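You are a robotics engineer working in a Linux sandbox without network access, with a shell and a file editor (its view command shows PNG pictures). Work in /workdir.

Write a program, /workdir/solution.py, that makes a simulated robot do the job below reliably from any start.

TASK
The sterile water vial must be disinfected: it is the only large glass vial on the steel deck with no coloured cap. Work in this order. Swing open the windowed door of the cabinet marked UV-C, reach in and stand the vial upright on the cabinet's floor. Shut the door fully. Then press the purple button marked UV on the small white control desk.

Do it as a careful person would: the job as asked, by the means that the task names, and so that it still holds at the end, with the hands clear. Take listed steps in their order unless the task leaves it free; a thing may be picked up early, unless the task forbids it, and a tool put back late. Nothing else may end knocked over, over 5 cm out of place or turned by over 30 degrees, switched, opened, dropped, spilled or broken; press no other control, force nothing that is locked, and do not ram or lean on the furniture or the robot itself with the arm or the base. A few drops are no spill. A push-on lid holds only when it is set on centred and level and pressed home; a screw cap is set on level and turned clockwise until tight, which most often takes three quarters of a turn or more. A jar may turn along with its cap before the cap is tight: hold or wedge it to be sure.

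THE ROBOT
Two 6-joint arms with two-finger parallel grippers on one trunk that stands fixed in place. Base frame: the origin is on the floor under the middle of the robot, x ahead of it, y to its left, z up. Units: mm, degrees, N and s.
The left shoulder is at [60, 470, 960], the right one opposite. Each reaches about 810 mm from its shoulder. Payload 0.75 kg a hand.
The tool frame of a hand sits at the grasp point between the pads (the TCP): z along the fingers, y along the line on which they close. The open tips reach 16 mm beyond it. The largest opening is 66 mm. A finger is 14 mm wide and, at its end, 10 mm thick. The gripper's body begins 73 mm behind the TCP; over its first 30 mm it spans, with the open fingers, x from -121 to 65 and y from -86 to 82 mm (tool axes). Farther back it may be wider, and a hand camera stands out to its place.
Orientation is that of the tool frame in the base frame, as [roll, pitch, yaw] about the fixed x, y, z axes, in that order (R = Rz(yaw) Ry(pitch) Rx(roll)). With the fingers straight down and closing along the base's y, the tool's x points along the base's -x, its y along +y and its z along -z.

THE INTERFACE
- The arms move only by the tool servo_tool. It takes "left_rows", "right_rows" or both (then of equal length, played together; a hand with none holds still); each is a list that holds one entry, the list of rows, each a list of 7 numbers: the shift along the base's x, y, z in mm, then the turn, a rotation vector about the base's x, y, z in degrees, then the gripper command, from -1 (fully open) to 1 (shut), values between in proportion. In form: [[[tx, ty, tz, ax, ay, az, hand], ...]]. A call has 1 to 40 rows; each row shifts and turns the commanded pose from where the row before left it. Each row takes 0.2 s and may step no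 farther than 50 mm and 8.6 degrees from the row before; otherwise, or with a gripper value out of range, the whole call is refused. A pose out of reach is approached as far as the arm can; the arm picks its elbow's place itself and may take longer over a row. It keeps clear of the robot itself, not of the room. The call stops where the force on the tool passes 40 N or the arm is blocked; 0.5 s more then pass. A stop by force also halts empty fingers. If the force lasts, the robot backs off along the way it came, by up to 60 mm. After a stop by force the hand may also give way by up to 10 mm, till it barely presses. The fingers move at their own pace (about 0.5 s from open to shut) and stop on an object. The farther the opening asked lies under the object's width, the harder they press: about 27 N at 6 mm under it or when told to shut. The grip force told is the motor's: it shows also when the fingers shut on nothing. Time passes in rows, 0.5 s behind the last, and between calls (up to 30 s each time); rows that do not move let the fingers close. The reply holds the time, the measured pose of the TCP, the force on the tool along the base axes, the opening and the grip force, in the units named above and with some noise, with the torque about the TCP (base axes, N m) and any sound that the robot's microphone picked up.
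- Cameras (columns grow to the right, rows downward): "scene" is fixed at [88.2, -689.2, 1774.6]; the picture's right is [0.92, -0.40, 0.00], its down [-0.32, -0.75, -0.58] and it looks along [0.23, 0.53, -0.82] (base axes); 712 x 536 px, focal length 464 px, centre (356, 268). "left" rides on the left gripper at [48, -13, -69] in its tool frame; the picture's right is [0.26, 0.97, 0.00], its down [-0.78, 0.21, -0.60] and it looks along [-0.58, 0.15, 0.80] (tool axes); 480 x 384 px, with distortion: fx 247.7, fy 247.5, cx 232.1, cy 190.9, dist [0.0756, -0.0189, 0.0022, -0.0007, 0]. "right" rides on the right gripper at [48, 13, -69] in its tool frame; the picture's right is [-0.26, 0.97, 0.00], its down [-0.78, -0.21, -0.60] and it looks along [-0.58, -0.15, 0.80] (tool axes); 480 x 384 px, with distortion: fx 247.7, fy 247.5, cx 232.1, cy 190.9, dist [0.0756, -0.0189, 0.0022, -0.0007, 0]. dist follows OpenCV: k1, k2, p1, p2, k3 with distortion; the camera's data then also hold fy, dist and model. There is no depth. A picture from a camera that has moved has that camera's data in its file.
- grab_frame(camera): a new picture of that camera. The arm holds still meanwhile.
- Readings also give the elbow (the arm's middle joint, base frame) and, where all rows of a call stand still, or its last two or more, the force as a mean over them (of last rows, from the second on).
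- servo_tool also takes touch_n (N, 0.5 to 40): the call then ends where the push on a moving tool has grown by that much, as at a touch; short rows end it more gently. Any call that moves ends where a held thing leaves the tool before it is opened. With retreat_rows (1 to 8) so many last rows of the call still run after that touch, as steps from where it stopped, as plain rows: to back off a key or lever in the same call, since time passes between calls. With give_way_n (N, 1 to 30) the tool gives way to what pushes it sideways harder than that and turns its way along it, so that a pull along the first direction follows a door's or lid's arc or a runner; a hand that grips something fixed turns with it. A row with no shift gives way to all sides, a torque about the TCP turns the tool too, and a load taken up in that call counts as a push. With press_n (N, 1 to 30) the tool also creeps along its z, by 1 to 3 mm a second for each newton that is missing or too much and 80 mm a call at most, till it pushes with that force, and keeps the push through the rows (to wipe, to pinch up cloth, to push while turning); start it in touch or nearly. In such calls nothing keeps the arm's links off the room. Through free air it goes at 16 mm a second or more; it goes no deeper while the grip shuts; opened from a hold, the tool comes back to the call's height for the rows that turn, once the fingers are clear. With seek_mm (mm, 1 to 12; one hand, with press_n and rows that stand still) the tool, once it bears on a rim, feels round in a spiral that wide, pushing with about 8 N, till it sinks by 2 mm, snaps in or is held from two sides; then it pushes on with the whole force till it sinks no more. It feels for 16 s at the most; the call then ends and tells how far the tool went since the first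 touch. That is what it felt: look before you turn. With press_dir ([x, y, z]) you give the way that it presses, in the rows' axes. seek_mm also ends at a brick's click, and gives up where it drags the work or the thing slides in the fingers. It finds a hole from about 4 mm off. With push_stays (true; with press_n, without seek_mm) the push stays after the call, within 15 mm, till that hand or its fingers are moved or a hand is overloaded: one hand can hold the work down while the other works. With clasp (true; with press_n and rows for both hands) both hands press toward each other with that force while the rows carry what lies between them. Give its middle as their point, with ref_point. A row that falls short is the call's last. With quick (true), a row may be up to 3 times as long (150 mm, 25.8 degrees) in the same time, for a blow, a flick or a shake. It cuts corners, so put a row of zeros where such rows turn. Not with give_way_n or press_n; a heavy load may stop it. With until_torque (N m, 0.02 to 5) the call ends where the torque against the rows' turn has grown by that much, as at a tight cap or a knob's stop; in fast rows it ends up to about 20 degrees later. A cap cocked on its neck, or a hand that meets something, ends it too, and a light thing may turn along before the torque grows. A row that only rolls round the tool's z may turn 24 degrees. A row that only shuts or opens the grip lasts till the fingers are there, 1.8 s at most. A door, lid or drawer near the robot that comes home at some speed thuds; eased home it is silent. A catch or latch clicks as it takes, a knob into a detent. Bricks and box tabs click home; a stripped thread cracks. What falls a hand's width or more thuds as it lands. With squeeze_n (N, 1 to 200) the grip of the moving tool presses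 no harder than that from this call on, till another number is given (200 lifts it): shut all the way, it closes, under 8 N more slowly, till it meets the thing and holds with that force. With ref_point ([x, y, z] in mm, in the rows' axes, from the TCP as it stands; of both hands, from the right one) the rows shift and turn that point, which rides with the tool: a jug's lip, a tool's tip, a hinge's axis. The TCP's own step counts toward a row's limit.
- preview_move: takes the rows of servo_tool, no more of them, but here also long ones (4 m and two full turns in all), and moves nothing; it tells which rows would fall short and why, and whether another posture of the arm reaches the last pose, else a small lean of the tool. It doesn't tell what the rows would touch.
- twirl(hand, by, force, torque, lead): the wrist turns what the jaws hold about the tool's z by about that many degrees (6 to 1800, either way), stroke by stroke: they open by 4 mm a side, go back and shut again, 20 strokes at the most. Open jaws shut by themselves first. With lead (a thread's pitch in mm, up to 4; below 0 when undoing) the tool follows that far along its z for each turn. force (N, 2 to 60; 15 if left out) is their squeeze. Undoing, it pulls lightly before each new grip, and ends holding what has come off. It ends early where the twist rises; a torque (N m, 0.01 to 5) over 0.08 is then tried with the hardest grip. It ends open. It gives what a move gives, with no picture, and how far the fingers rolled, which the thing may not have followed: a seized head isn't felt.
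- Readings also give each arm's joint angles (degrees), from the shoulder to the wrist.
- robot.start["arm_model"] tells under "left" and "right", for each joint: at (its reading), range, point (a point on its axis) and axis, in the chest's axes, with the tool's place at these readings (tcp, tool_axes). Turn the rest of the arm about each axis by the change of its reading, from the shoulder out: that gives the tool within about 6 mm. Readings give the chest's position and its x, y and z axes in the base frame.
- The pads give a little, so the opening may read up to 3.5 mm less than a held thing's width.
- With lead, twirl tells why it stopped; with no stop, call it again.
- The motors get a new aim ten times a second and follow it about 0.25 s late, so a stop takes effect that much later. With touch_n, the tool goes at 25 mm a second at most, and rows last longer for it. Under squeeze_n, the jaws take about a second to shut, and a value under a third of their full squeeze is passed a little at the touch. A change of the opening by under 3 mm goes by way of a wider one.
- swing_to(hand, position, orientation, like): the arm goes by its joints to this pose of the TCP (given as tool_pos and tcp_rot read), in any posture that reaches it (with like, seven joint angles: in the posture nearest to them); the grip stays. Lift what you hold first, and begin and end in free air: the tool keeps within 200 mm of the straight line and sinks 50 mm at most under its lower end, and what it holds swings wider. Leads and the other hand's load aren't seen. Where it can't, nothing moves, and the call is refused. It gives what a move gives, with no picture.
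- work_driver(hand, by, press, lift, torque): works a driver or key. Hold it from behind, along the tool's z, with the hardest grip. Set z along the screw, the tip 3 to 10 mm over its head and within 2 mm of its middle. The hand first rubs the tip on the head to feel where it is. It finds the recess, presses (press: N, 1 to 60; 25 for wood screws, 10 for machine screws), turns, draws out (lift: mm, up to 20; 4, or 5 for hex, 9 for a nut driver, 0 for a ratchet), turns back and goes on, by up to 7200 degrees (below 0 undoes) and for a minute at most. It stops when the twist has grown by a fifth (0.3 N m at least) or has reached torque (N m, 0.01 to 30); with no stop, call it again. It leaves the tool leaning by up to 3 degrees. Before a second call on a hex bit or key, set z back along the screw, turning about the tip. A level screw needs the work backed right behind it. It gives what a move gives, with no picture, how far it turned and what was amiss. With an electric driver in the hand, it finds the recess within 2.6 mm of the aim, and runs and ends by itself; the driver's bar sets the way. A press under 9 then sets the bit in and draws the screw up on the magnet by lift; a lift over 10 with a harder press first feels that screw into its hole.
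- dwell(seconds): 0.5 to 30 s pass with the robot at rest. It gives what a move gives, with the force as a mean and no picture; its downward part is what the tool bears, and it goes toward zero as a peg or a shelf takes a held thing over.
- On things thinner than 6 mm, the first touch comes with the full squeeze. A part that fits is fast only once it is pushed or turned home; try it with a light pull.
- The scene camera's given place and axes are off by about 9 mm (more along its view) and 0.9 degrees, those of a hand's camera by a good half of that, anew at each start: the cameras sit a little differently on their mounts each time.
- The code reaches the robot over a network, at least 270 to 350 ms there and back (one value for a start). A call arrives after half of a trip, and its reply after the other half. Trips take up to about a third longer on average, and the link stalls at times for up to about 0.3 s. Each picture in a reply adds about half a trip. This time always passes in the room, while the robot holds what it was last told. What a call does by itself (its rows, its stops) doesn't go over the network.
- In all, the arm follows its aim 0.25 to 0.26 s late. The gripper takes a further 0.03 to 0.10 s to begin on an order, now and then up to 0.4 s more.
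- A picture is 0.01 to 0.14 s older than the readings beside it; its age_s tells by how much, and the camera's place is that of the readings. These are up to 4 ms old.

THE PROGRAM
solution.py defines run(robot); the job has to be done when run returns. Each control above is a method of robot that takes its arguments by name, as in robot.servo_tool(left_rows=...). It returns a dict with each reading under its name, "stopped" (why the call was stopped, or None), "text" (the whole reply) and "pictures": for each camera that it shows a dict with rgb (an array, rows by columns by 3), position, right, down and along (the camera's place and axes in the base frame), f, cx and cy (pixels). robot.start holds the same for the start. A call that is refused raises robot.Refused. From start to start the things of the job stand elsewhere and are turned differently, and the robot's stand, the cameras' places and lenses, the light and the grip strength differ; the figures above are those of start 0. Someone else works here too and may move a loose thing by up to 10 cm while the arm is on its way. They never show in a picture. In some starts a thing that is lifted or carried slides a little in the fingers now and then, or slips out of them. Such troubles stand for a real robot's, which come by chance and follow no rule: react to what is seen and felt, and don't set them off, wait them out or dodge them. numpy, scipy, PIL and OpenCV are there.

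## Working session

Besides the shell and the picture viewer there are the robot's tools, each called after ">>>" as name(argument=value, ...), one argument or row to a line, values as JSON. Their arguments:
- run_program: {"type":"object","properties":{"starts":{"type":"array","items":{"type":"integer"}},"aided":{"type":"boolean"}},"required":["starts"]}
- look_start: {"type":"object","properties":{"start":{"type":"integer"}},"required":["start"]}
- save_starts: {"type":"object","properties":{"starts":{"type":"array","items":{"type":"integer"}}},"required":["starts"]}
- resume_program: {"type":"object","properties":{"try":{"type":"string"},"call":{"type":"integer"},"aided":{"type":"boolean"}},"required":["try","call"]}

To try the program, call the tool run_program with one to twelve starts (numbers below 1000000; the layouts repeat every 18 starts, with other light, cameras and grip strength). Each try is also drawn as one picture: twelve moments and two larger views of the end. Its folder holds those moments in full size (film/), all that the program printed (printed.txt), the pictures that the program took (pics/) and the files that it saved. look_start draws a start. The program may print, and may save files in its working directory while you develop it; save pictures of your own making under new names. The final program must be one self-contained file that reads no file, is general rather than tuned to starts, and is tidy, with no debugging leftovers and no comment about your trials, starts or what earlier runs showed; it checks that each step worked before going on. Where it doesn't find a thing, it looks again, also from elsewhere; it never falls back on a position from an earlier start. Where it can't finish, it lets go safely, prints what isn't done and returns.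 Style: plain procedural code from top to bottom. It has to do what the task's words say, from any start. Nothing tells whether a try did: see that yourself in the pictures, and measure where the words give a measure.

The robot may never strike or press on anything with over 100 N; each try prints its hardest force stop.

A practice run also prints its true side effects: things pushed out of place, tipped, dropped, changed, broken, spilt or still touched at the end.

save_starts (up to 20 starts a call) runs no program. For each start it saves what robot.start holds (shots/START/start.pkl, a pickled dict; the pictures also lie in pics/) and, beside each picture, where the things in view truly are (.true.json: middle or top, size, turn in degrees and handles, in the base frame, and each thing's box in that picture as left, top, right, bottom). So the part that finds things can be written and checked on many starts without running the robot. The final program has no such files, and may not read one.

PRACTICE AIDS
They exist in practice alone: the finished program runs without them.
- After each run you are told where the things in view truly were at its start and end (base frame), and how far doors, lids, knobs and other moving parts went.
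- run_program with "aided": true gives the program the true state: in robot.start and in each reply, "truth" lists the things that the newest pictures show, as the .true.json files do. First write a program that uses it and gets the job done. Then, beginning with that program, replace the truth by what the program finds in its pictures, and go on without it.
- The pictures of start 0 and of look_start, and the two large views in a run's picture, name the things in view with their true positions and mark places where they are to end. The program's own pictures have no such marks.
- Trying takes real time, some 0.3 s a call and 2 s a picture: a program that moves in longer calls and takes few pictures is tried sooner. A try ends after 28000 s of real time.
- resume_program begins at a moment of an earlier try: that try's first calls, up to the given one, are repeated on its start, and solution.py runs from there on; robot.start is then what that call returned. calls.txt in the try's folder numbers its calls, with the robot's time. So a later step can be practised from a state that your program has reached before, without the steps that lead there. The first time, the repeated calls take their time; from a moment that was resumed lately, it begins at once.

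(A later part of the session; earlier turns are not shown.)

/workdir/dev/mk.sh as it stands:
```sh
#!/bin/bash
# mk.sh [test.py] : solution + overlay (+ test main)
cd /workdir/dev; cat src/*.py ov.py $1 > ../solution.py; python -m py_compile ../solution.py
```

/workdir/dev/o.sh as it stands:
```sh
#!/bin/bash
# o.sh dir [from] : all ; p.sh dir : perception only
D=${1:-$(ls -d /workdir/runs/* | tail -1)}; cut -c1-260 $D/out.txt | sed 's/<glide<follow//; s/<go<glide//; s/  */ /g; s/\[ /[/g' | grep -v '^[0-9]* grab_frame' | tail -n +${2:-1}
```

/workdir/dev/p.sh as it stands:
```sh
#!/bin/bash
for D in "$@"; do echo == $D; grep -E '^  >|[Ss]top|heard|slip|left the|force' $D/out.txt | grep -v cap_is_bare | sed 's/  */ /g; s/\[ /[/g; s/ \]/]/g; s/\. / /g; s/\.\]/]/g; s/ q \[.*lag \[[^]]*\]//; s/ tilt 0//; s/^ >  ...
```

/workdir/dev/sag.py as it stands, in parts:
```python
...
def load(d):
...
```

View /workdir/runs/028_start200010/film.png

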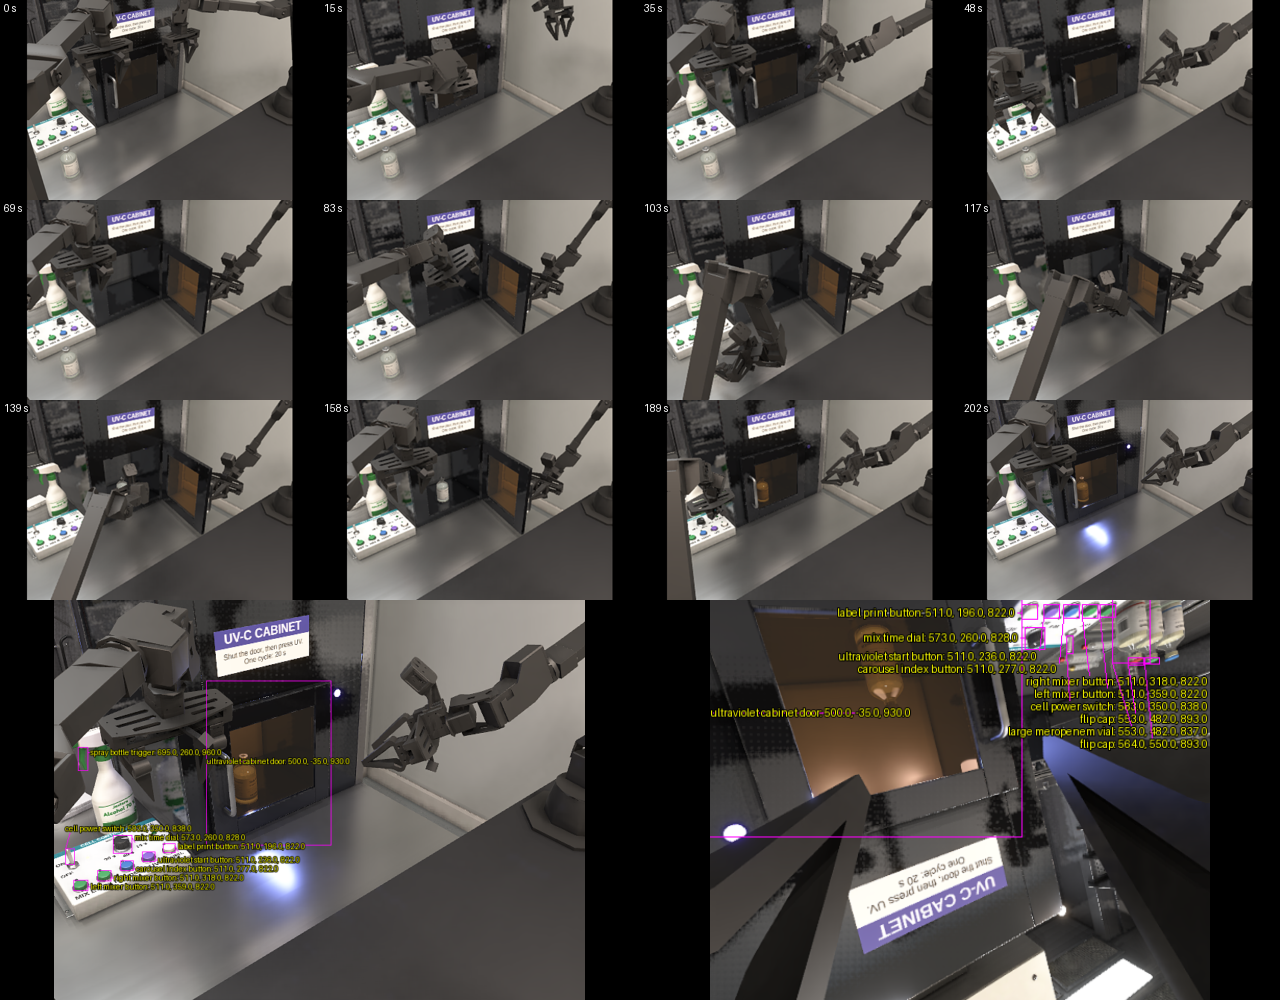

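```bash
cd /workdir/dev; cat > fin.py <<'E'
import sys,glob,cv2,numpy as np
T=[]
for d in sys.argv[2:]:
    im=cv2.imread(sorted(glob.glob(d+'/film/*.png'))[-1]);h,w=im.shape[:2]
    im=cv2.resize(im[int(.0*h):int(.8*h),int(.1*w):int(.8*w)],(320,276),interpolation=cv2.INTER_AREA)
    im=(255*(im/255)**0.7).astype(np.uint8)
    cv2.putText(im,d.split('start')[-1],(4,268),0,.6,(0,255,255),2);T.append(im)
while len(T)%4:T.append(0*T[0])
cv2.imwrite(sys.argv[1],np.vstack([np.hstack(T[i:i+4]) for i in range(0,len(T),4)]))
E
python fin.py /tmp/fin028.png ../runs/028_*; cp ../solution.py /workdir/dev/final_028.py; md5sum ../solution.py ../runs/028_start200010/solution.py
```

```text
3a682ef18c4e801d2c4673d74997f314  ../solution.py
3a682ef18c4e801d2c4673d74997f314  ../runs/028_start200010/solution.py
```

View /tmp/fin028.png

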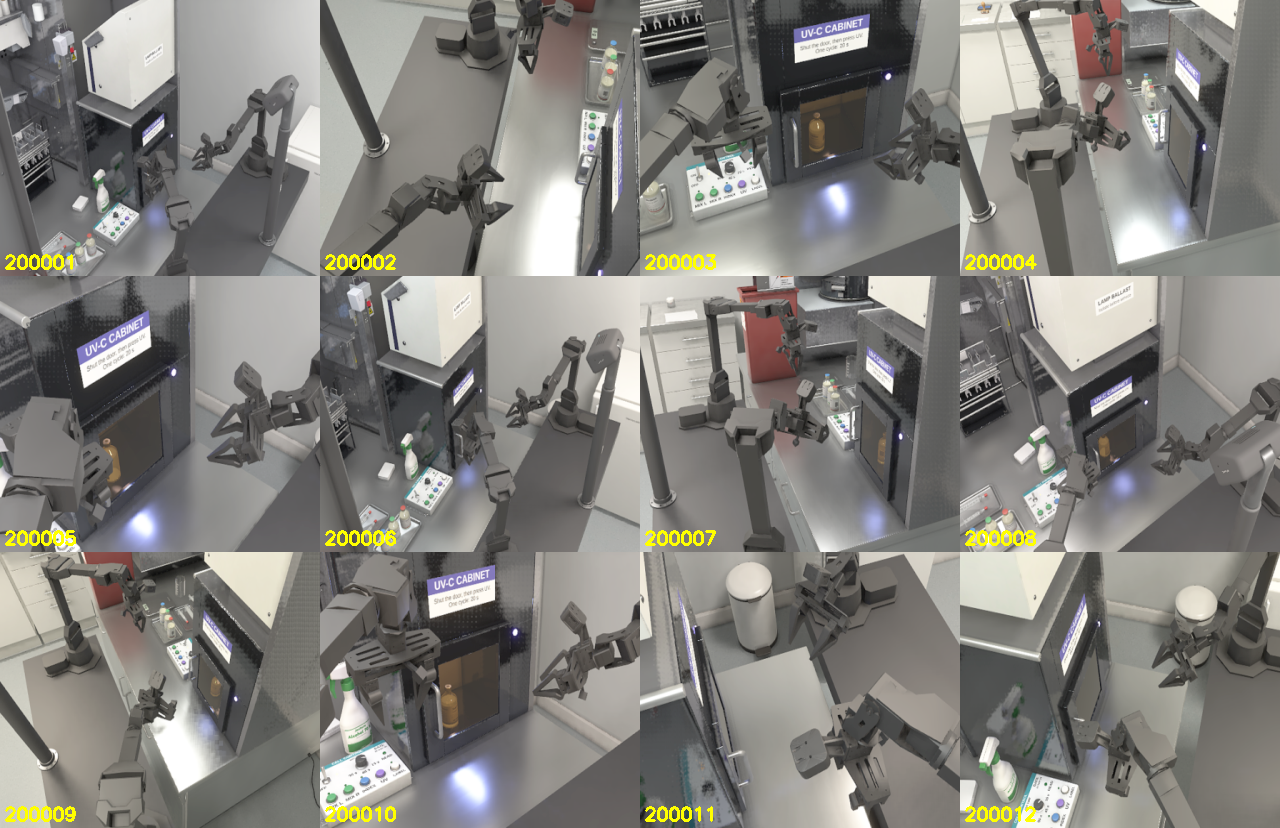

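```bash
cd /workdir/dev; cat > fin2.py <<'E'
import sys,glob,cv2,numpy as np
T=[]
for d in sys.argv[2:]:
    im=cv2.imread(sorted(glob.glob(d+'/pics/*_right.png'))[-1])[::-1,::-1]
    im=cv2.resize(im[150:,130:450],(320,234),interpolation=cv2.INTER_AREA)
    im=(255*(im/255)**0.7).astype(np.uint8)
    cv2.putText(im,d.split('start')[-1],(4,20),0,.6,(0,255,255),2);T.append(im)
while len(T)%4:T.append(0*T[0])
cv2.imwrite(sys.argv[1],np.vstack([np.hstack(T[i:i+4]) for i in range(0,len(T),4)]))
E
python fin2.py /tmp/fin028b.png ../runs/028_*
```

```text
(no output)
```

View /tmp/fin028b.png

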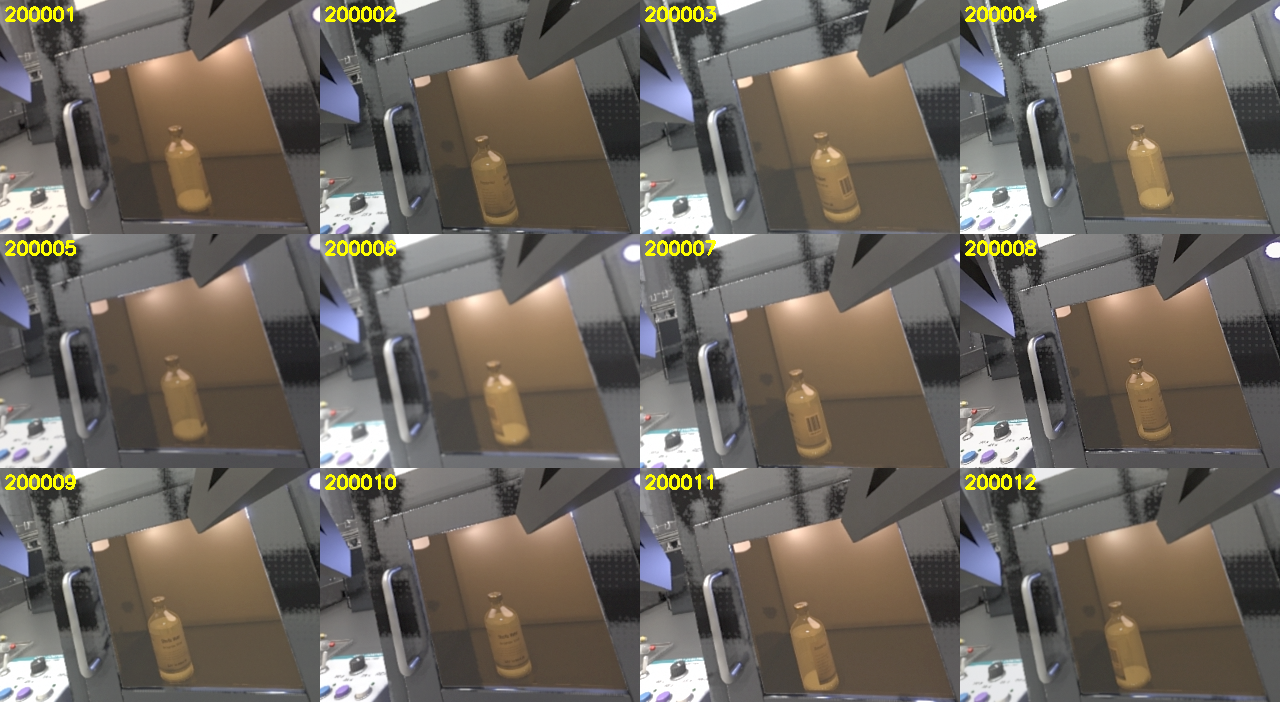

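```bash
cd /workdir/dev; ./mk.sh; echo built
```

```text
built
```

>>> run_program(
  starts=[200008,200010],
  aided=true,
)

```text
start 200008: the program ran to its end; ended at 210 s after 102 calls; force stops 0; side effects: none; picture: runs/029_start200008/film.png
truly, at the start (base frame, mm): ultraviolet cabinet door middle [500.0, -35.0, 930.0], turned to 0.0 degrees (shut 0.0, open 120.0); sterile water vial middle [301.0, 167.0, 833.0], turned -48.0 degrees; ultraviolet start button middle [511.0, 237.0, 822.0], slid to -0.0 (shut 0.0, open 4.0); label print button middle [511.0, 196.0, 822.0], slid to -0.0 (shut 0.0, open 4.0); carousel index button middle [511.0, 277.0, 822.0], slid to -0.0 (shut 0.0, open 4.0); right mixer button middle [511.0, 318.0, 822.0], slid to -0.0 (shut 0.0, open 4.0); mix time dial middle [573.0, 260.0, 828.0], turned to -60.0 degrees (shut -60.0, open 60.0); left mixer button middle [511.0, 359.0, 822.0], slid to -0.0 (shut 0.0, open 4.0); cell power switch middle [583.0, 350.0, 838.0], turned to 22.0 degrees (shut -22.0, open 22.0); spray bottle trigger middle [695.0, 260.0, 960.0], turned to -0.0 degrees (shut 0.0, open 20.0); spray bottle middle [700.0, 230.0, 892.0], turned -80.0 degrees; flip cap middle [553.0, 482.0, 893.0], turned -96.0 degrees
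truly, at the end (base frame, mm): ultraviolet cabinet door middle [500.0, -35.0, 930.0], turned to -0.0 degrees (shut 0.0, open 120.0); ultraviolet start button middle [511.0, 237.0, 822.0], slid to -0.0 (shut 0.0, open 4.0); carousel index button middle [511.0, 277.0, 822.0], slid to -0.0 (shut 0.0, open 4.0); label print button middle [511.0, 196.0, 822.0], slid to -0.0 (shut 0.0, open 4.0); right mixer button middle [511.0, 318.0, 822.0], slid to -0.0 (shut 0.0, open 4.0); left mixer button middle [511.0, 359.0, 822.0], slid to -0.0 (shut 0.0, open 4.0); mix time dial middle [573.0, 260.0, 828.0], turned to -60.0 degrees (shut -60.0, open 60.0); cell power switch middle [583.0, 350.0, 838.0], turned to 22.0 degrees (shut -22.0, open 22.0); flip cap middle [553.0, 482.0, 893.0], turned -96.0 degrees; spray bottle trigger middle [695.0, 260.0, 960.0], turned to -0.0 degrees (shut 0.0, open 20.0); large meropenem vial middle [553.0, 482.0, 837.0], turned -96.0 degrees; flip cap middle [564.0, 550.0, 893.0], turned -111.0 degrees
truly, parts that move: ultraviolet cabinet door turns from 0 (shut) to 120 (open) degrees: 0 at the start, 0 to 80.4 on the way, -0 at the end; ultraviolet start button slides from 0 (shut) to 4 (open) mm: -0 at the start, -0 to 4 on the way, -0 at the end; label print button slides from 0 (shut) to 4 (open) mm: -0 at the start, -0 to -0 on the way, -0 at the end; carousel index button slides from 0 (shut) to 4 (open) mm: -0 at the start, -0 to -0 on the way, -0 at the end; right mixer button slides from 0 (shut) to 4 (open) mm: -0 at the start, -0 to -0 on the way, -0 at the end; mix time dial turns from -60 (shut) to 60 (open) degrees: -60 at the start, -60 to -60 on the way, -60 at the end; left mixer button slides from 0 (shut) to 4 (open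) mm: -0 at the start, -0 to -0 on the way, -0 at the end; cell power switch turns from -22 (shut) to 22 (open) degrees: 22 at the start, 22 to 22 on the way, 22 at the end
The vial stands in the cabinet, the door is shut and the UV lamps are on.

start 200010: the program ran to its end; ended at 200 s after 100 calls; force stops 0; side effects: none; picture: runs/029_start200010/film.png
truly, at the start (base frame, mm): ultraviolet cabinet door middle [500.0, -35.0, 930.0], turned to 0.0 degrees (shut 0.0, open 120.0); sterile water vial middle [355.0, 323.0, 833.0], turned -21.0 degrees; ultraviolet start button middle [511.0, 236.0, 822.0], slid to -0.0 (shut 0.0, open 4.0); label print button middle [511.0, 196.0, 822.0], slid to -0.0 (shut 0.0, open 4.0); carousel index button middle [511.0, 277.0, 822.0], slid to -0.0 (shut 0.0, open 4.0); right mixer button middle [511.0, 318.0, 822.0], slid to -0.0 (shut 0.0, open 4.0); left mixer button middle [511.0, 359.0, 822.0], slid to -0.0 (shut 0.0, open 4.0); mix time dial middle [573.0, 260.0, 828.0], turned to -60.0 degrees (shut -60.0, open 60.0); cell power switch middle [583.0, 350.0, 838.0], turned to 22.0 degrees (shut -22.0, open 22.0); spray bottle trigger middle [695.0, 260.0, 960.0], turned to -0.0 degrees (shut 0.0, open 20.0)
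truly, at the end (base frame, mm): ultraviolet cabinet door middle [500.0, -35.0, 930.0], turned to -0.0 degrees (shut 0.0, open 120.0); ultraviolet start button middle [511.0, 236.0, 822.0], slid to -0.0 (shut 0.0, open 4.0); carousel index button middle [511.0, 277.0, 822.0], slid to -0.0 (shut 0.0, open 4.0); label print button middle [511.0, 196.0, 822.0], slid to -0.0 (shut 0.0, open 4.0); right mixer button middle [511.0, 318.0, 822.0], slid to -0.0 (shut 0.0, open 4.0); left mixer button middle [511.0, 359.0, 822.0], slid to -0.0 (shut 0.0, open 4.0); mix time dial middle [573.0, 260.0, 828.0], turned to -60.0 degrees (shut -60.0, open 60.0); cell power switch middle [583.0, 350.0, 838.0], turned to 22.0 degrees (shut -22.0, open 22.0); flip cap middle [553.0, 482.0, 893.0], turned -96.0 degrees; spray bottle trigger middle [695.0, 260.0, 960.0], turned to -0.0 degrees (shut 0.0, open 20.0); large meropenem vial middle [553.0, 482.0, 837.0], turned -96.0 degrees; flip cap middle [564.0, 550.0, 893.0], turned -111.0 degrees
truly, parts that move: ultraviolet cabinet door turns from 0 (shut) to 120 (open) degrees: 0 at the start, 0 to 80.1 on the way, -0 at the end; ultraviolet start button slides from 0 (shut) to 4 (open) mm: -0 at the start, -0 to 4 on the way, -0 at the end; label print button slides from 0 (shut) to 4 (open) mm: -0 at the start, -0 to -0 on the way, -0 at the end; carousel index button slides from 0 (shut) to 4 (open) mm: -0 at the start, -0 to -0 on the way, -0 at the end; right mixer button slides from 0 (shut) to 4 (open) mm: -0 at the start, -0 to -0 on the way, -0 at the end; left mixer button slides from 0 (shut) to 4 (open) mm: -0 at the start, -0 to -0 on the way, -0 at the end; mix time dial turns from -60 (shut) to 60 (open) degrees: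 -60 at the start, -60 to -60 on the way, -60 at the end; cell power switch turns from -22 (shut) to 22 (open) degrees: 22 at the start, 22 to 22 on the way, 22 at the end
The vial stands in the cabinet, the door is shut and the UV lamps are on.
```

```bash
cd /workdir/dev; cp final_028.py ../solution.py; cd ../runs; grep -E 'in_hand' 029_start200008/out.txt | sed 's/  */ /g'; ../dev/o.sh 029_start200010 | grep -E 'shut_door|press_uv' | sed 's/ q \[[^]]*\]//' | cut -c1-220
```

```text
 > vial_in_hand [ 7.2 56.2 17.6] 0.49 TRUE [-195. 353. 795.] tilt 1
 > vial_in_hand [ 7.8 56.2 18.8] 0.55 TRUE [-42. 182. 834.] tilt 0
 > vial_in_hand [ 7.2 56.5 18.8] 0.54 TRUE [ 63. 167. 828.] tilt 0
81 162 shut_door<swing_door<glide r [-59. 260.4 940.7] [25. 10.1 0.1] F [-8 -19 4] w 9.6 30.9 lag [0 0 0] 
82 164 shut_door<swing_door<glide r [-36.2 264.5 940.6] [20.1 10.2 0.1] F [-8 -20 4] w 9.6 31.4 lag [0 0 0] heard: click
83 166 shut_door<leave_handle<set_jaws r [-34.6 264.1 942.1] [19.8 9.9 0.2] F [-8 -18 5] w 43.7 0.1 lag [0 0 0] 
84 168 shut_door<leave_handle<go r [-96.7 241.4 948.1] [20.2 10.3 -0. ] F [7 19 -7] w 43.7 0.0 lag [0 0 0] 
85 170 shut_door<leave_handle<set_jaws r [-96.6 241. 949.5] [20. 10.1 0.1] F [6 15 -6] w 65.5 0.1 lag [-1 0 4] 
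86 173 shut_door r [-220.5 100.5 1035.3] [30.4 29.6 0.5] F [3 14 -1] w 65.5 0.0 lag [-1 0 4] 
87 175 shut_door l [-170.4 400.2 1044. ] [-25.1 59.8 -0. ] F [7 -8 5] w 66.2 0.0 lag [0 0 0] 
89 178 shut_door l [-199.6 438.3 1085.8] [-0.1 80.4 -0. ] F [-9 8 -9] w 66.2 0.0 lag [0 0 -4] 
91 182 press_uv l [-51.8 422.5 955.8] [0.5 64.8 0.4] F [-12 7 -2] w 66.2 0.1 lag [0 1 0] 
93 185 press_uv<set_jaws l [-49.7 422. 957.1] [-0.2 64.5 -0.2] F [-6 4 2] w 0.0 24.1 lag [0 0 0] 
94 187 press_uv l [18.5 421.1 880.9] [-0.4 64.8 -0.3] F [-12 8 2] w 0.0 24.7 lag [0 0 0] 
95 189 press_uv l [18.1 423.3 853.5] [-0.5 65.1 -0.2] F [2 -2 6] w 0.0 24.6 lag [0 1 -1] 
96 191 press_uv l [19.8 423.3 842.7] [1.1 64.8 0.5] F [-6 5 15] w 0.0 23.7 lag [0 -1 1] heard: click
97 193 press_uv l [18.6 419. 879.6] [0.7 65.3 0.3] F [-1 2 -9] w 0.0 24.2 lag [0 -1 1] 
98 195 press_uv<set_jaws l [19.2 418.5 882.2] [0.3 65. 0.2] F [5 -2 -6] w 66.0 0.1 lag [0 2 1] 
99 199 press_uv l [-201.2 441.5 1094.7] [-2.6 79.4 -0.5] F [1 -2 -6] w 66.0 0.0 lag [0 2 1] 
```

```bash
cd /workdir; cat > solution.py <<'E'
def run(robot):
    s = robot.start
    print(s["stopped"], "|", [l for l in s["text"].split("\n") if l.startswith(("left_tool", "left_force", "left_tcp", "heard", "right_force", "clock"))])
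E
cd runs/028_start200008; ls pics/*left.png | tr '\n' ' '; python - <<'E'
import cv2,glob,numpy as np,json
F=sorted(glob.glob('pics/*left.png'))
Z=[(f,json.load(open(f[:-3]+'json'))['position']) for f in F]
sel=[f for f,p in Z if p[2]<900]
print([(f[5:8],np.round(p)) for f,p in Z if p[2]<900])
T=[]
for f in sel:
    im=cv2.resize(cv2.imread(f)[::-1,::-1],(320,256));cv2.putText(im,f[5:8],(4,20),0,.6,(0,255,255),2);T.append(im)
while len(T)%4:T.append(0*T[0])
cv2.imwrite('/tmp/g.png',np.vstack([np.hstack(T[i:i+4]) for i in range(0,len(T),4)]))
E
```

```text
pics/000_left.png pics/002_left.png pics/005_left.png pics/007_left.png pics/010_left.png pics/028_left.png pics/030_left.png pics/045_left.png pics/048_left.png pics/055_left.png pics/061_left.png pics/064_left.png pics/066_left.png pics/068_left.png pics/075_left.png pics/080_left.png pics/098_left.png pics/101_left.png pics/107_left.png pics/112_left.png pics/114_left.png pics/116_left.png pics/118_left.png pics/123_left.png pics/126_left.png pics/131_left.png pics/143_left.png pics/158_left.png pics/162_left.png [('064', array([246., 321., 844.])), ('066', array([256., 282., 828.])), ('068', array([265., 249., 812.])), ('075', array([263., 250., 827.])), ('080', array([364.,  -3., 866.])), ('114', array([232.,  13., 847.])), ('116', array([272.,  10., 830.])), ('118', array([306.,  12., 815.])), ('123', array([308.,   8., 832.])), ('126', array([364.,  -5., 871.])), ('131', array([468., -20., 865.])), ('143', array([438., -17., 852.]))]
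```

>>> resume_program(
  try="028_start200010",
  call=97,
)

```text
start 200010: the program ran to its end; ended at 189 s after 0 calls; force stops 0; side effects: uv key is still touched; picture: runs/030_start200010/film.png
truly, at the start (base frame, mm): ultraviolet cabinet door middle [500.0, -35.0, 930.0], turned to 0.0 degrees (shut 0.0, open 120.0); sterile water vial middle [355.0, 323.0, 833.0], turned -21.0 degrees; ultraviolet start button middle [511.0, 236.0, 822.0], slid to -0.0 (shut 0.0, open 4.0); label print button middle [511.0, 196.0, 822.0], slid to -0.0 (shut 0.0, open 4.0); carousel index button middle [511.0, 277.0, 822.0], slid to -0.0 (shut 0.0, open 4.0); right mixer button middle [511.0, 318.0, 822.0], slid to -0.0 (shut 0.0, open 4.0); left mixer button middle [511.0, 359.0, 822.0], slid to -0.0 (shut 0.0, open 4.0); mix time dial middle [573.0, 260.0, 828.0], turned to -60.0 degrees (shut -60.0, open 60.0); cell power switch middle [583.0, 350.0, 838.0], turned to 22.0 degrees (shut -22.0, open 22.0); spray bottle trigger middle [695.0, 260.0, 960.0], turned to -0.0 degrees (shut 0.0, open 20.0)
truly, at the end (base frame, mm): ultraviolet cabinet door middle [500.0, -35.0, 930.0], turned to -0.0 degrees (shut 0.0, open 120.0); sterile water vial middle [582.0, -22.0, 863.0], turned -66.0 degrees; ultraviolet start button middle [511.0, 236.0, 818.0], slid to 4.0 (shut 0.0, open 4.0); carousel index button middle [511.0, 277.0, 822.0], slid to -0.0 (shut 0.0, open 4.0); label print button middle [511.0, 196.0, 822.0], slid to -0.0 (shut 0.0, open 4.0); mix time dial middle [573.0, 260.0, 828.0], turned to -60.0 degrees (shut -60.0, open 60.0); right mixer button middle [511.0, 318.0, 822.0], slid to -0.0 (shut 0.0, open 4.0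); left mixer button middle [511.0, 359.0, 822.0], slid to -0.0 (shut 0.0, open 4.0); cell power switch middle [583.0, 350.0, 838.0], turned to 22.0 degrees (shut -22.0, open 22.0); spray bottle middle [700.0, 230.0, 892.0], turned -80.0 degrees; spray bottle trigger middle [695.0, 260.0, 960.0], turned to -0.0 degrees (shut 0.0, open 20.0); large meropenem vial middle [553.0, 482.0, 837.0], turned -96.0 degrees; flip cap middle [553.0, 482.0, 893.0], turned -96.0 degrees; large ampicillin vial middle [564.0, 550.0, 837.0], turned -111.0 degrees; steel vial tray middle [550.0, 550.0, 789.0], turned -89.0 degrees; flip cap middle [564.0, 550.0, 893.0], turned -111.0 degrees
truly, parts that move: ultraviolet cabinet door turns from 0 (shut) to 120 (open) degrees: 0 at the start, 0 to 80.1 on the way, -0 at the end; ultraviolet start button slides from 0 (shut) to 4 (open) mm: -0 at the start, -0 to 4 on the way, 4 at the end; label print button slides from 0 (shut) to 4 (open) mm: -0 at the start, -0 to -0 on the way, -0 at the end; carousel index button slides from 0 (shut) to 4 (open) mm: -0 at the start, -0 to -0 on the way, -0 at the end; right mixer button slides from 0 (shut) to 4 (open) mm: -0 at the start, -0 to -0 on the way, -0 at the end; left mixer button slides from 0 (shut) to 4 (open) mm: -0 at the start, -0 to -0 on the way, -0 at the end; mix time dial turns from -60 (shut) to 60 (open) degrees: -60 at the start, -60 to -60 on the way, -60 at the end; cell power switch turns from -22 (shut) to 22 (open) degrees: 22 at the start, 22 to 22 on the way, 22 at the end
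None | ['clock: 189.1', 'left_tool_pos: [513.8, 236.0, 839.6]', 'left_tcp_rot: [-178.7, 25.3, -177.5]', 'left_force: [-0.3, 0.0, 15.5]', 'right_force: [1.2, 7.2, -1.6]', 'heard: click']
```

```bash
cd /workdir; cp dev/final_028.py solution.py; md5sum solution.py
```

```text
3a682ef18c4e801d2c4673d74997f314  solution.py
```

View /tmp/g.png

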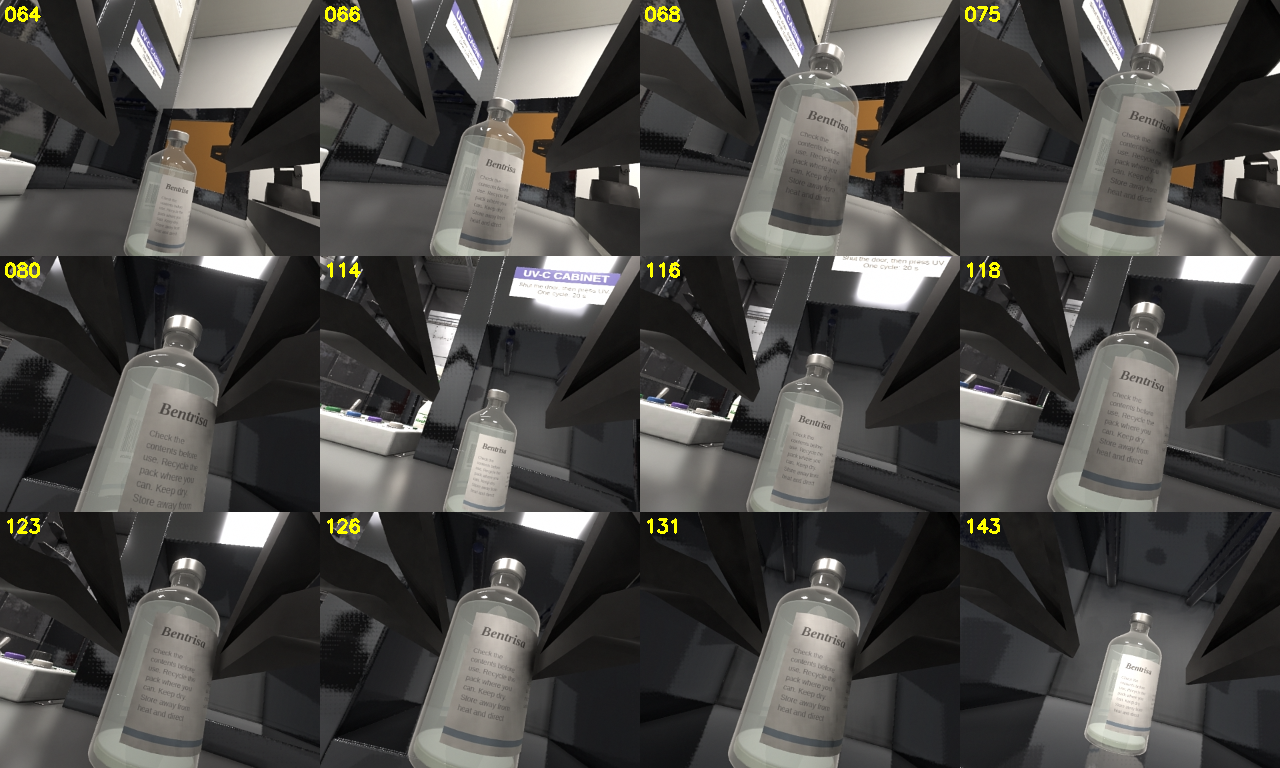

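```bash
cd /workdir && md5sum solution.py dev/final_028.py && wc -l solution.py && ls runs | tail -8 && cat dev/fin2.py
```

```text
3a682ef18c4e801d2c4673d74997f314  solution.py
3a682ef18c4e801d2c4673d74997f314  dev/final_028.py
1343 solution.py
028_start200008
028_start200009
028_start200010
028_start200011
028_start200012
029_start200008
029_start200010
030_start200010
import sys,glob,cv2,numpy as np
T=[]
for d in sys.argv[2:]:
    im=cv2.imread(sorted(glob.glob(d+'/pics/*_right.png'))[-1])[::-1,::-1]
    im=cv2.resize(im[150:,130:450],(320,234),interpolation=cv2.INTER_AREA)
    im=(255*(im/255)**0.7).astype(np.uint8)
    cv2.putText(im,d.split('start')[-1],(4,20),0,.6,(0,255,255),2);T.append(im)
while len(T)%4:T.append(0*T[0])
cv2.imwrite(sys.argv[1],np.vstack([np.hstack(T[i:i+4]) for i in range(0,len(T),4)]))
```

```bash
cd /workdir && sed -n 1,400p solution.py
```

```text
"""Disinfect the sterile water vial: open the UV-C cabinet, stand the vial inside, shut the door, press UV.

The right hand works the door; the left hand carries the vial and presses the button. Poses are given in the
cell's frame: its origin lies on the floor under the door's hinge, x points into the cabinet, y to the left and
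z up. Where the cell stands, and how each arm's readings differ from its true pose, is measured with the hand
cameras. Units: mm, degrees, N.
"""
from types import SimpleNamespace

import cv2
import numpy as np
from scipy.optimize import least_squares
from scipy.spatial.transform import Rotation

SIDE = {"left": 1, "right": -1}
UP = np.array([0, 0, 1.0])
WIDE = 66.0
# The angles that each joint may take, and by how much its friction makes it trail its aim.
JOINT_RANGE = np.array([[-170, 170], [-100, 68.5], [14, 174], [-168, 168], [-98, 118], [-168, 168]])
JOINT_FRICTION = np.array([0.15, 0.95, 0.55, 0.23, 0.28, 0.25])
NO_LAG = np.zeros(3), np.eye(3)

# The robot, its latest reply and all that has been measured so far; see begin().
job = SimpleNamespace()


class Trouble(Exception):
    """A step cannot be finished."""


# ---------------------------------------------------------------- geometry of the arms

def euler(axes, angles):
    return Rotation.from_euler(axes, angles, degrees=True).as_matrix()


def turn(vector):
    return Rotation.from_rotvec(vector, degrees=True).as_matrix()


def turn_vector(matrix):
    return Rotation.from_matrix(matrix).as_rotvec(degrees=True)


def facing(yaw, pitch):
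    """Tool orientation with the jaws level, heading along yaw and dipping by pitch (90: fingers down)."""
    return euler("ZY", [yaw, 90 + pitch])


def shoulder(hand):
    return np.array([60.0, 470.0 * SIDE[hand], 960.0])


def forward(hand, q):
    """Tool pose in the base frame for six joint angles."""
    sign = -SIDE[hand]
    upper = euler("ZY", [sign * q[0], q[1]])
    fore = upper @ euler("y", q[2])
    tool = fore @ euler("ZYZ", [sign * q[3], q[4], sign * q[5]])
    return shoulder(hand) + upper @ [59.55, 0, 300] + 300 * fore[:, 2] + 200 * tool[:, 2], tool


def inverse(hand, p, R, bend):
    """Joint angles for a tool pose in the base frame; bend is the sign of the wrist's bend."""
    sign = -SIDE[hand]
    wrist = p - 200 * R[:, 2] - shoulder(hand)
    upper = np.hypot(59.55, 300)
    span = min(np.linalg.norm(wrist), upper + 299.99)
    heading = np.degrees(np.arctan2(wrist[1], wrist[0]))
    lean = np.degrees(np.arctan2(np.hypot(wrist[0], wrist[1]), wrist[2]))
    lift = lean - np.degrees(np.arccos((upper**2 + span**2 - 300**2) / (2 * upper * span)) + np.arctan2(59.55, 300))
    fore = lean + np.degrees(np.arccos((300**2 + span**2 - upper**2) / (600 * span)))
    m = euler("ZY", [heading, fore]).T @ R
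    roll = np.degrees(np.arctan2(bend * m[1, 2], bend * m[0, 2]))
    pitch = bend * np.degrees(np.arccos(np.clip(m[2, 2], -1, 1)))
    spin = np.degrees(np.arctan2(bend * m[2, 1], -bend * m[2, 0]))
    return np.array([sign * heading, lift, fore - lift, sign * roll, pitch, sign * spin])


def true_pose(hand, q, cell, error):
    """Where the tool really is in the cell, given the joint readings, the cell's place and yaw in the base
    frame, and the arm's errors: six joint offsets, then a turn and a shift of the tool."""
    p, R = forward(hand, q + error[:6])
    back = euler("z", -cell[3])
    return back @ (p + R @ error[9:] - cell[:3]), back @ R @ turn(error[6:9])


def joints_for(hand, p, R, bend=None):
    """The joint readings at which the tool really has this pose in the cell."""
    arm = job.arms[hand]
    forth = euler("z", job.cell[3])
    R = forth @ R @ turn(arm.error[6:9]).T
    return inverse(hand, forth @ p + job.cell[:3] - R @ arm.error[9:], R, bend or arm.bend) - arm.error[:6]


def within_range(q):
    return bool(np.all((q > JOINT_RANGE[:, 0]) & (q < JOINT_RANGE[:, 1])))


def read_pose(hand):
    return np.array(job.reply[hand + "_tool_pos"]), euler("xyz", job.reply[hand + "_tcp_rot"])


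def read_joints(hand):
    return inverse(hand, *read_pose(hand), job.arms[hand].bend)


def pose(hand):
    return true_pose(hand, read_joints(hand), job.cell, job.arms[hand].error)


def opening(hand):
    return job.reply[hand + "_grip_width"]


def has_lost_hold(hand):
    return job.arms[hand].holding and opening(hand) < 0.6 * job.arms[hand].holding


# ---------------------------------------------------------------- moving

def row_between(start, end, width):
    return [*(end[0] - start[0]).tolist(), *turn_vector(end[1] @ start[1].T).tolist(), 1 - 2 * width / WIDE]


def command_for(hand, q, drag, lag):
    """The pose to ask for so that the joints come to q. They sag under the arm's weight, they trail in the
    direction of their last motion (drag), and what is left beyond that is the tool's lag."""
    p, R = forward(hand, q)
    reach = np.hypot(*(p - 90 * R[:, 2] - shoulder(hand))[:2]) / 300
    sag = np.array([0, 0.75 * reach, 0.46 * (reach - np.sin(np.radians(q[1] + 11))), 0, 0, 0])
    p, R = forward(hand, q - sag + JOINT_FRICTION * drag)
    return p + lag[0], lag[1] @ R


def start_afresh(hand):
    """Take the present pose as the commanded one, as the robot does after a stop."""
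    arm = job.arms[hand]
    arm.drag, arm.lag = np.zeros(6), NO_LAG
    arm.command = command_for(hand, read_joints(hand), arm.drag, arm.lag)


def rows_along(hand, path):
    """The rows that lead the joints along a path, and the command and the drag at its end."""
    arm = job.arms[hand]
    rows, command, drag = [], arm.command, arm.drag
    for before, q in zip([read_joints(hand), *path], path):
        drag = np.clip(drag + (q - before) / 0.15, -1, 1)
        last, command = command, command_for(hand, q, drag, arm.lag)
        rows.append(row_between(last, command, arm.width))
    return rows, command, drag


def follow(hand, path, learn=True):
    """Lead the joints along a path, one row a point. The tool's lag is measured anew unless learn is off,
    as it should be in contact. Returns why the motion was stopped, or None."""
    arm = job.arms[hand]
    rows, arm.command, arm.drag = rows_along(hand, path)
    for first in range(0, len(rows), 40):
        job.reply = job.robot.servo_tool(**{hand + "_rows": [rows[first:first + 40]]})
        job.clicks += "heard: click" in job.reply["text"]
        if job.reply["stopped"] or "out of reach" in job.reply["text"]:
            start_afresh(hand)
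            return job.reply["stopped"] or "out of reach"
    if learn:
        p, R = command_for(hand, read_joints(hand), arm.drag, NO_LAG)
        arm.lag = np.clip(arm.command[0] - p, [-15, -15, -6], 15), arm.command[1] @ R.T
    return None


def in_reach(hand, path):
    """Whether the robot expects to get along a path of joint readings without meeting itself."""
    return "fall short" not in job.robot.preview_move(**{hand + "_rows": [rows_along(hand, path)[0]]})["text"]


def between(start, end, step):
    """Poses along the straight way from one pose to another."""
    shift, twist = end[0] - start[0], turn_vector(end[1] @ start[1].T)
    count = int(np.ceil(max(np.linalg.norm(shift) / step, np.linalg.norm(twist) / min(5, step / 4), 1e-3)))
    return [(start[0] + f * shift, turn(f * twist) @ start[1]) for f in np.arange(1, count + 1) / count]


def joint_path(hand, here, stations, step):
    """Joint readings along straight lines through poses in the cell; None if the joints cannot follow them."""
    path = [joints_for(hand, *here)]
    for p, R in stations:
        there = np.array(p, float), R
        for point in between(here, there, step):
            q = joints_for(hand, *point)
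            jump = abs(q - path[-1]).max()
            if jump > 45 or not within_range(q):
                return None
            path += list(np.linspace(path[-1], q, int(jump / 10) + 2)[1:])
        here = there
    return path[1:]


def glide(hand, stations, step=22, learn=True):
    """Move on straight lines through poses in the cell. Returns why the motion was stopped, or None."""
    path = joint_path(hand, pose(hand), stations, step)
    if path is None:
        raise Trouble(f"the {hand} arm cannot reach where it has to go")
    return follow(hand, path + path[-1:], learn)


def go(hand, p, R, within=None, step=22, via=()):
    """Move to a pose through free air and, if a tolerance is given, correct until it is met."""
    stations, stops = [*via, (p, R)], 0
    for _ in range(8):
        stopped = glide(hand, stations, step)
        if has_lost_hold(hand):
            raise Trouble(f"the {hand} hand lost its hold")
        if stopped and (stops or len(stations) > 1):
            raise Trouble(f"the {hand} arm was stopped on its way: {stopped}")
        if stopped:
            stops, step = 1, step / 3
        elif within is None or np.linalg.norm(pose(hand)[0] - p) < within:
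            return
        stations = stations[-1:]
    if np.linalg.norm(pose(hand)[0] - p) > 10:
        raise Trouble(f"the {hand} hand did not come to its place")


def even_steps(start, end):
    return list(np.linspace(start, end, int(np.linalg.norm(end - start) / 4) + 2)[1:])


def sweep(hand, p, R):
    """Turn the joints evenly to a pose; this also gets past the shoulder, where no straight line leads."""
    path = even_steps(read_joints(hand), joints_for(hand, p, R))
    if not within_range(path[-1]) or follow(hand, path + path[-1:]):
        raise Trouble(f"the {hand} arm did not get through to its next pose")


def flip_wrist(hand, p, R):
    """Turn the joints evenly to a pose at which the wrist is bent the other way. Rows cannot lead the wrist
    through its straight position, so the last part of the way is a swing."""
    arm = job.arms[hand]
    goal = joints_for(hand, p, R, -arm.bend)
    if follow(hand, [q for q in even_steps(read_joints(hand), goal) if q[4] * arm.bend > 30]):
        raise Trouble(f"the {hand} arm was stopped while it turned its wrist")
    p, R = command_for(hand, goal, 0, NO_LAG)
    angles = Rotation.from_matrix(R).as_euler("xyz", degrees=True)
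    job.reply = job.robot.swing_to(hand=hand, position=p.tolist(), orientation=angles.tolist(),
                                   like=np.insert(goal, 2, 0).tolist())
    arm.bend = 1 if job.reply[hand + "_joint angles"][5] > 0 else -1
    arm.command, arm.drag, arm.lag = (p, R), np.zeros(6), NO_LAG
    if job.reply["stopped"] or arm.bend * goal[4] < 0:
        start_afresh(hand)
        raise Trouble(f"the {hand} arm did not reach its posture")


def set_jaws(hand, width):
    """Open or shut the jaws where the hand is, and return the opening reached."""
    job.arms[hand].width = width
    rows = [[0, 0, 0, 0, 0, 0, 1 - 2 * width / WIDE]] * 4
    job.reply = job.robot.servo_tool(**{hand + "_rows": [rows]})
    job.arms[hand].holding = opening(hand) if opening(hand) > width + 5 else 0
    return opening(hand)


# ---------------------------------------------------------------- fitting outlines to pictures
# An outline is a set of points with tangents. Each point names a blend of red, green and blue
# that is higher to its right, as the camera sees it, than to its left.

LIGHT = np.array([1, 1, 1]) / 3
VIOLET = np.array([0, -1, 1.0])
AMBER = np.array([1, 0, -1.0])
GREEN = np.array([-1, 1, 0.0])
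BLUE = np.array([-1, 0, 1.0])


def grid(*axes):
    return np.stack(np.meshgrid(*axes, indexing="ij"), -1).reshape(-1, len(axes)).astype(float)


def unit(v):
    return v / (np.linalg.norm(v, axis=-1, keepdims=True) + 1e-9)


def line(a, b, count, margin=0.05):
    a, b = np.array(a, float), np.array(b, float)
    return a + np.linspace(margin, 1 - margin, count)[:, None] * (b - a), np.tile(unit(b - a), (count, 1))


def ring(centre, radius, count):
    """A level circle, clockwise from above."""
    a = np.linspace(0, 2 * np.pi, count, endpoint=False)
    return centre + radius * np.c_[np.cos(a), -np.sin(a), 0 * a], np.c_[-np.sin(a), -np.cos(a), 0 * a]


def pixels(picture, c):
    """Pixels of points given in the camera's axes."""
    x, y = c[..., 0] / np.maximum(c[..., 2], 1e-3), c[..., 1] / np.maximum(c[..., 2], 1e-3)
    k1, k2, p1, p2, k3 = picture["dist"]
    r2 = np.minimum(x * x + y * y, 2.5)
    g = 1 + r2 * (k1 + r2 * (k2 + r2 * k3))
    x, y = x * g + 2 * p1 * x * y + p2 * (r2 + 2 * x * x), y * g + p1 * (r2 + 2 * y * y) + 2 * p2 * x * y
    return np.stack([picture["f"] * x + picture["cx"], picture["fy"] * y + picture["cy"]], -1)


def rays_through(picture, uv):
    """Directions, in the camera's axes, of the given pixels."""
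    lens = np.array([[picture["f"], 0, picture["cx"]], [0, picture["fy"], picture["cy"]], [0, 0, 1]])
    flat = cv2.undistortPoints(uv[:, None], lens, np.array(picture["dist"]))[:, 0]
    return np.c_[flat, np.ones(len(flat))]


def project(picture, eye, axes, points, tangents):
    """Pixels and normals of an outline, for one camera pose or many."""
    c = (points - eye[..., None, :]) @ axes
    uv = pixels(picture, c)
    d = unit(pixels(picture, c + 0.5 * tangents @ axes) - uv)
    return uv, np.stack([-d[..., 1], d[..., 0]], -1)


def in_picture(picture, uv, margin=3):
    height, width = picture["rgb"].shape[:2]
    return np.all((uv > margin) & (uv < np.array([width, height]) - 1 - margin), -1)


def sample(image, uv):
    flat = uv.astype(np.float32).reshape(-1, uv.shape[-2], 2)
    values = cv2.remap(image, flat[..., 0], flat[..., 1], cv2.INTER_LINEAR, borderMode=cv2.BORDER_REPLICATE)
    return values.reshape(*uv.shape[:-1], *image.shape[2:])


def outline_scores(picture, outline, blends, guesses, use, blur):
    """How well the picture's edges bear out the outline, for each of many guesses of its parameters."""
    image = cv2.GaussianBlur(picture["rgb"].astype(np.float32), (0, 0), blur)
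    level = image.mean(2, keepdims=True) + 15
    gx, gy = (cv2.Sobel(image, -1, *order, scale=blur / 3) / level for order in ((1, 0), (0, 1)))
    scores = []
    for part in np.array_split(guesses, 1 + len(guesses) // 500):
        uv, normal = (a[:, use] for a in outline(part))
        edge = ((sample(gx, uv) * normal[..., :1] + sample(gy, uv) * normal[..., 1:]) * blends[use]).sum(2)
        scores.append(np.clip(edge * in_picture(picture, uv, 0), -0.05, 0.25).mean(1))
    return np.concatenate(scores)


def best_apart(guesses, scores, gap, count):
    """The best guesses that differ from each other by more than gap."""
    best = []
    for guess in guesses[np.argsort(-scores)[:500]]:
        if len(best) < count and all(np.any(abs(guess - other) > gap) for other in best):
            best.append(guess)
    return np.array(best)


def nearest_edges(image, uv, normal, blends, reach):
    """Offset along its normal and strength of the best edge near each outline point."""
    offsets = np.arange(-reach - 1, reach + 1.01, 0.5)
    across = uv[:, None] + offsets[:, None] * normal[:, None]
    along = np.stack([normal[:, 1], -normal[:, 0]], -1)[:, None]
    profile = sum(sample(image, across + k * along) for k in (-1.5, 0, 1.5)) / 3
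    value = (profile * blends[:, None]).sum(2)
    rise, offsets = value[:, 4:] - value[:, :-4], offsets[2:-2]
    peak = np.zeros(rise.shape, bool)
    peak[:, 1:-1] = (rise[:, 1:-1] >= rise[:, 2:]) & (rise[:, 1:-1] > rise[:, :-2])
    strength = peak * np.minimum(rise / (profile.mean(2)[:, 2:-2] + 15), 0.5) * np.exp(-0.5 * (offsets / reach) ** 2)
    i, k = np.arange(len(uv)), np.clip(strength.argmax(1), 1, len(offsets) - 2)
    a, b, c = rise[i, k - 1], rise[i, k], rise[i, k + 1]
    return offsets[k] + 0.25 * np.clip((a - c) / np.minimum(a - 2 * b + c, -1e-6), -1, 1), strength[i, k]


def fit_outline(picture, outline, blends, spread, x, reaches, visible):
    """Draw an outline onto the picture's edges. Its parameters x are expected within spread of zero."""
    image = cv2.GaussianBlur(picture["rgb"].astype(np.float32), (0, 0), 0.8)
    spread = np.array(spread, float)
    for reach in reaches:
        uv, normal = outline(x)
        shown = in_picture(picture, uv) & visible(x)
        offset, strength = nearest_edges(image, uv, normal, blends, reach)
        edges, found = uv + offset[:, None] * normal, shown & (strength > 0.04)
        for scale in (reach / 2, reach / 4, reach / 4):
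            nudged = np.vstack([x, x + 0.01 * np.diag(spread)])
            misses = ((outline(nudged)[0] - edges) * normal).sum(2)[:, found]
            miss, slope = misses[0], (misses[1:] - misses[0]) / 0.01
            weight = 1 / (1 + (miss / scale) ** 2) / 1.5**2
            firmness = (slope * weight) @ slope.T + np.eye(len(x))
            x = x - spread * np.linalg.solve(firmness, slope @ (weight * miss) + x / spread)
    uv = outline(x)[0]
    hit = found & (abs(((uv - edges) * normal).sum(1)) < 1)
    return SimpleNamespace(x=x, uv=uv, shown=shown, hit=hit, cov=np.linalg.inv(firmness) * np.outer(spread, spread))


# ---------------------------------------------------------------- the hand cameras

def camera_as_read(picture):
    u, _, v = np.linalg.svd(np.array([picture["right"], picture["down"], picture["along"]], float).T)
    return np.array(picture["position"], float), u @ v


def finger_outline():
    """The edges of both fingertips, fully open, in the tool's axes."""
    parts = []
    near, far = np.array([10.47, 32.1, 16]), np.array([0.36, 32.1, 16])
    for side in (1, -1):
        for a, b, count, margin in ((near + [6.3, 12.4, -30], near, 14, 0.05), (near, far, 7, 0.2),
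                                    (far, far + [-12.5, 2.9, -40], 14, 0.05)):
```

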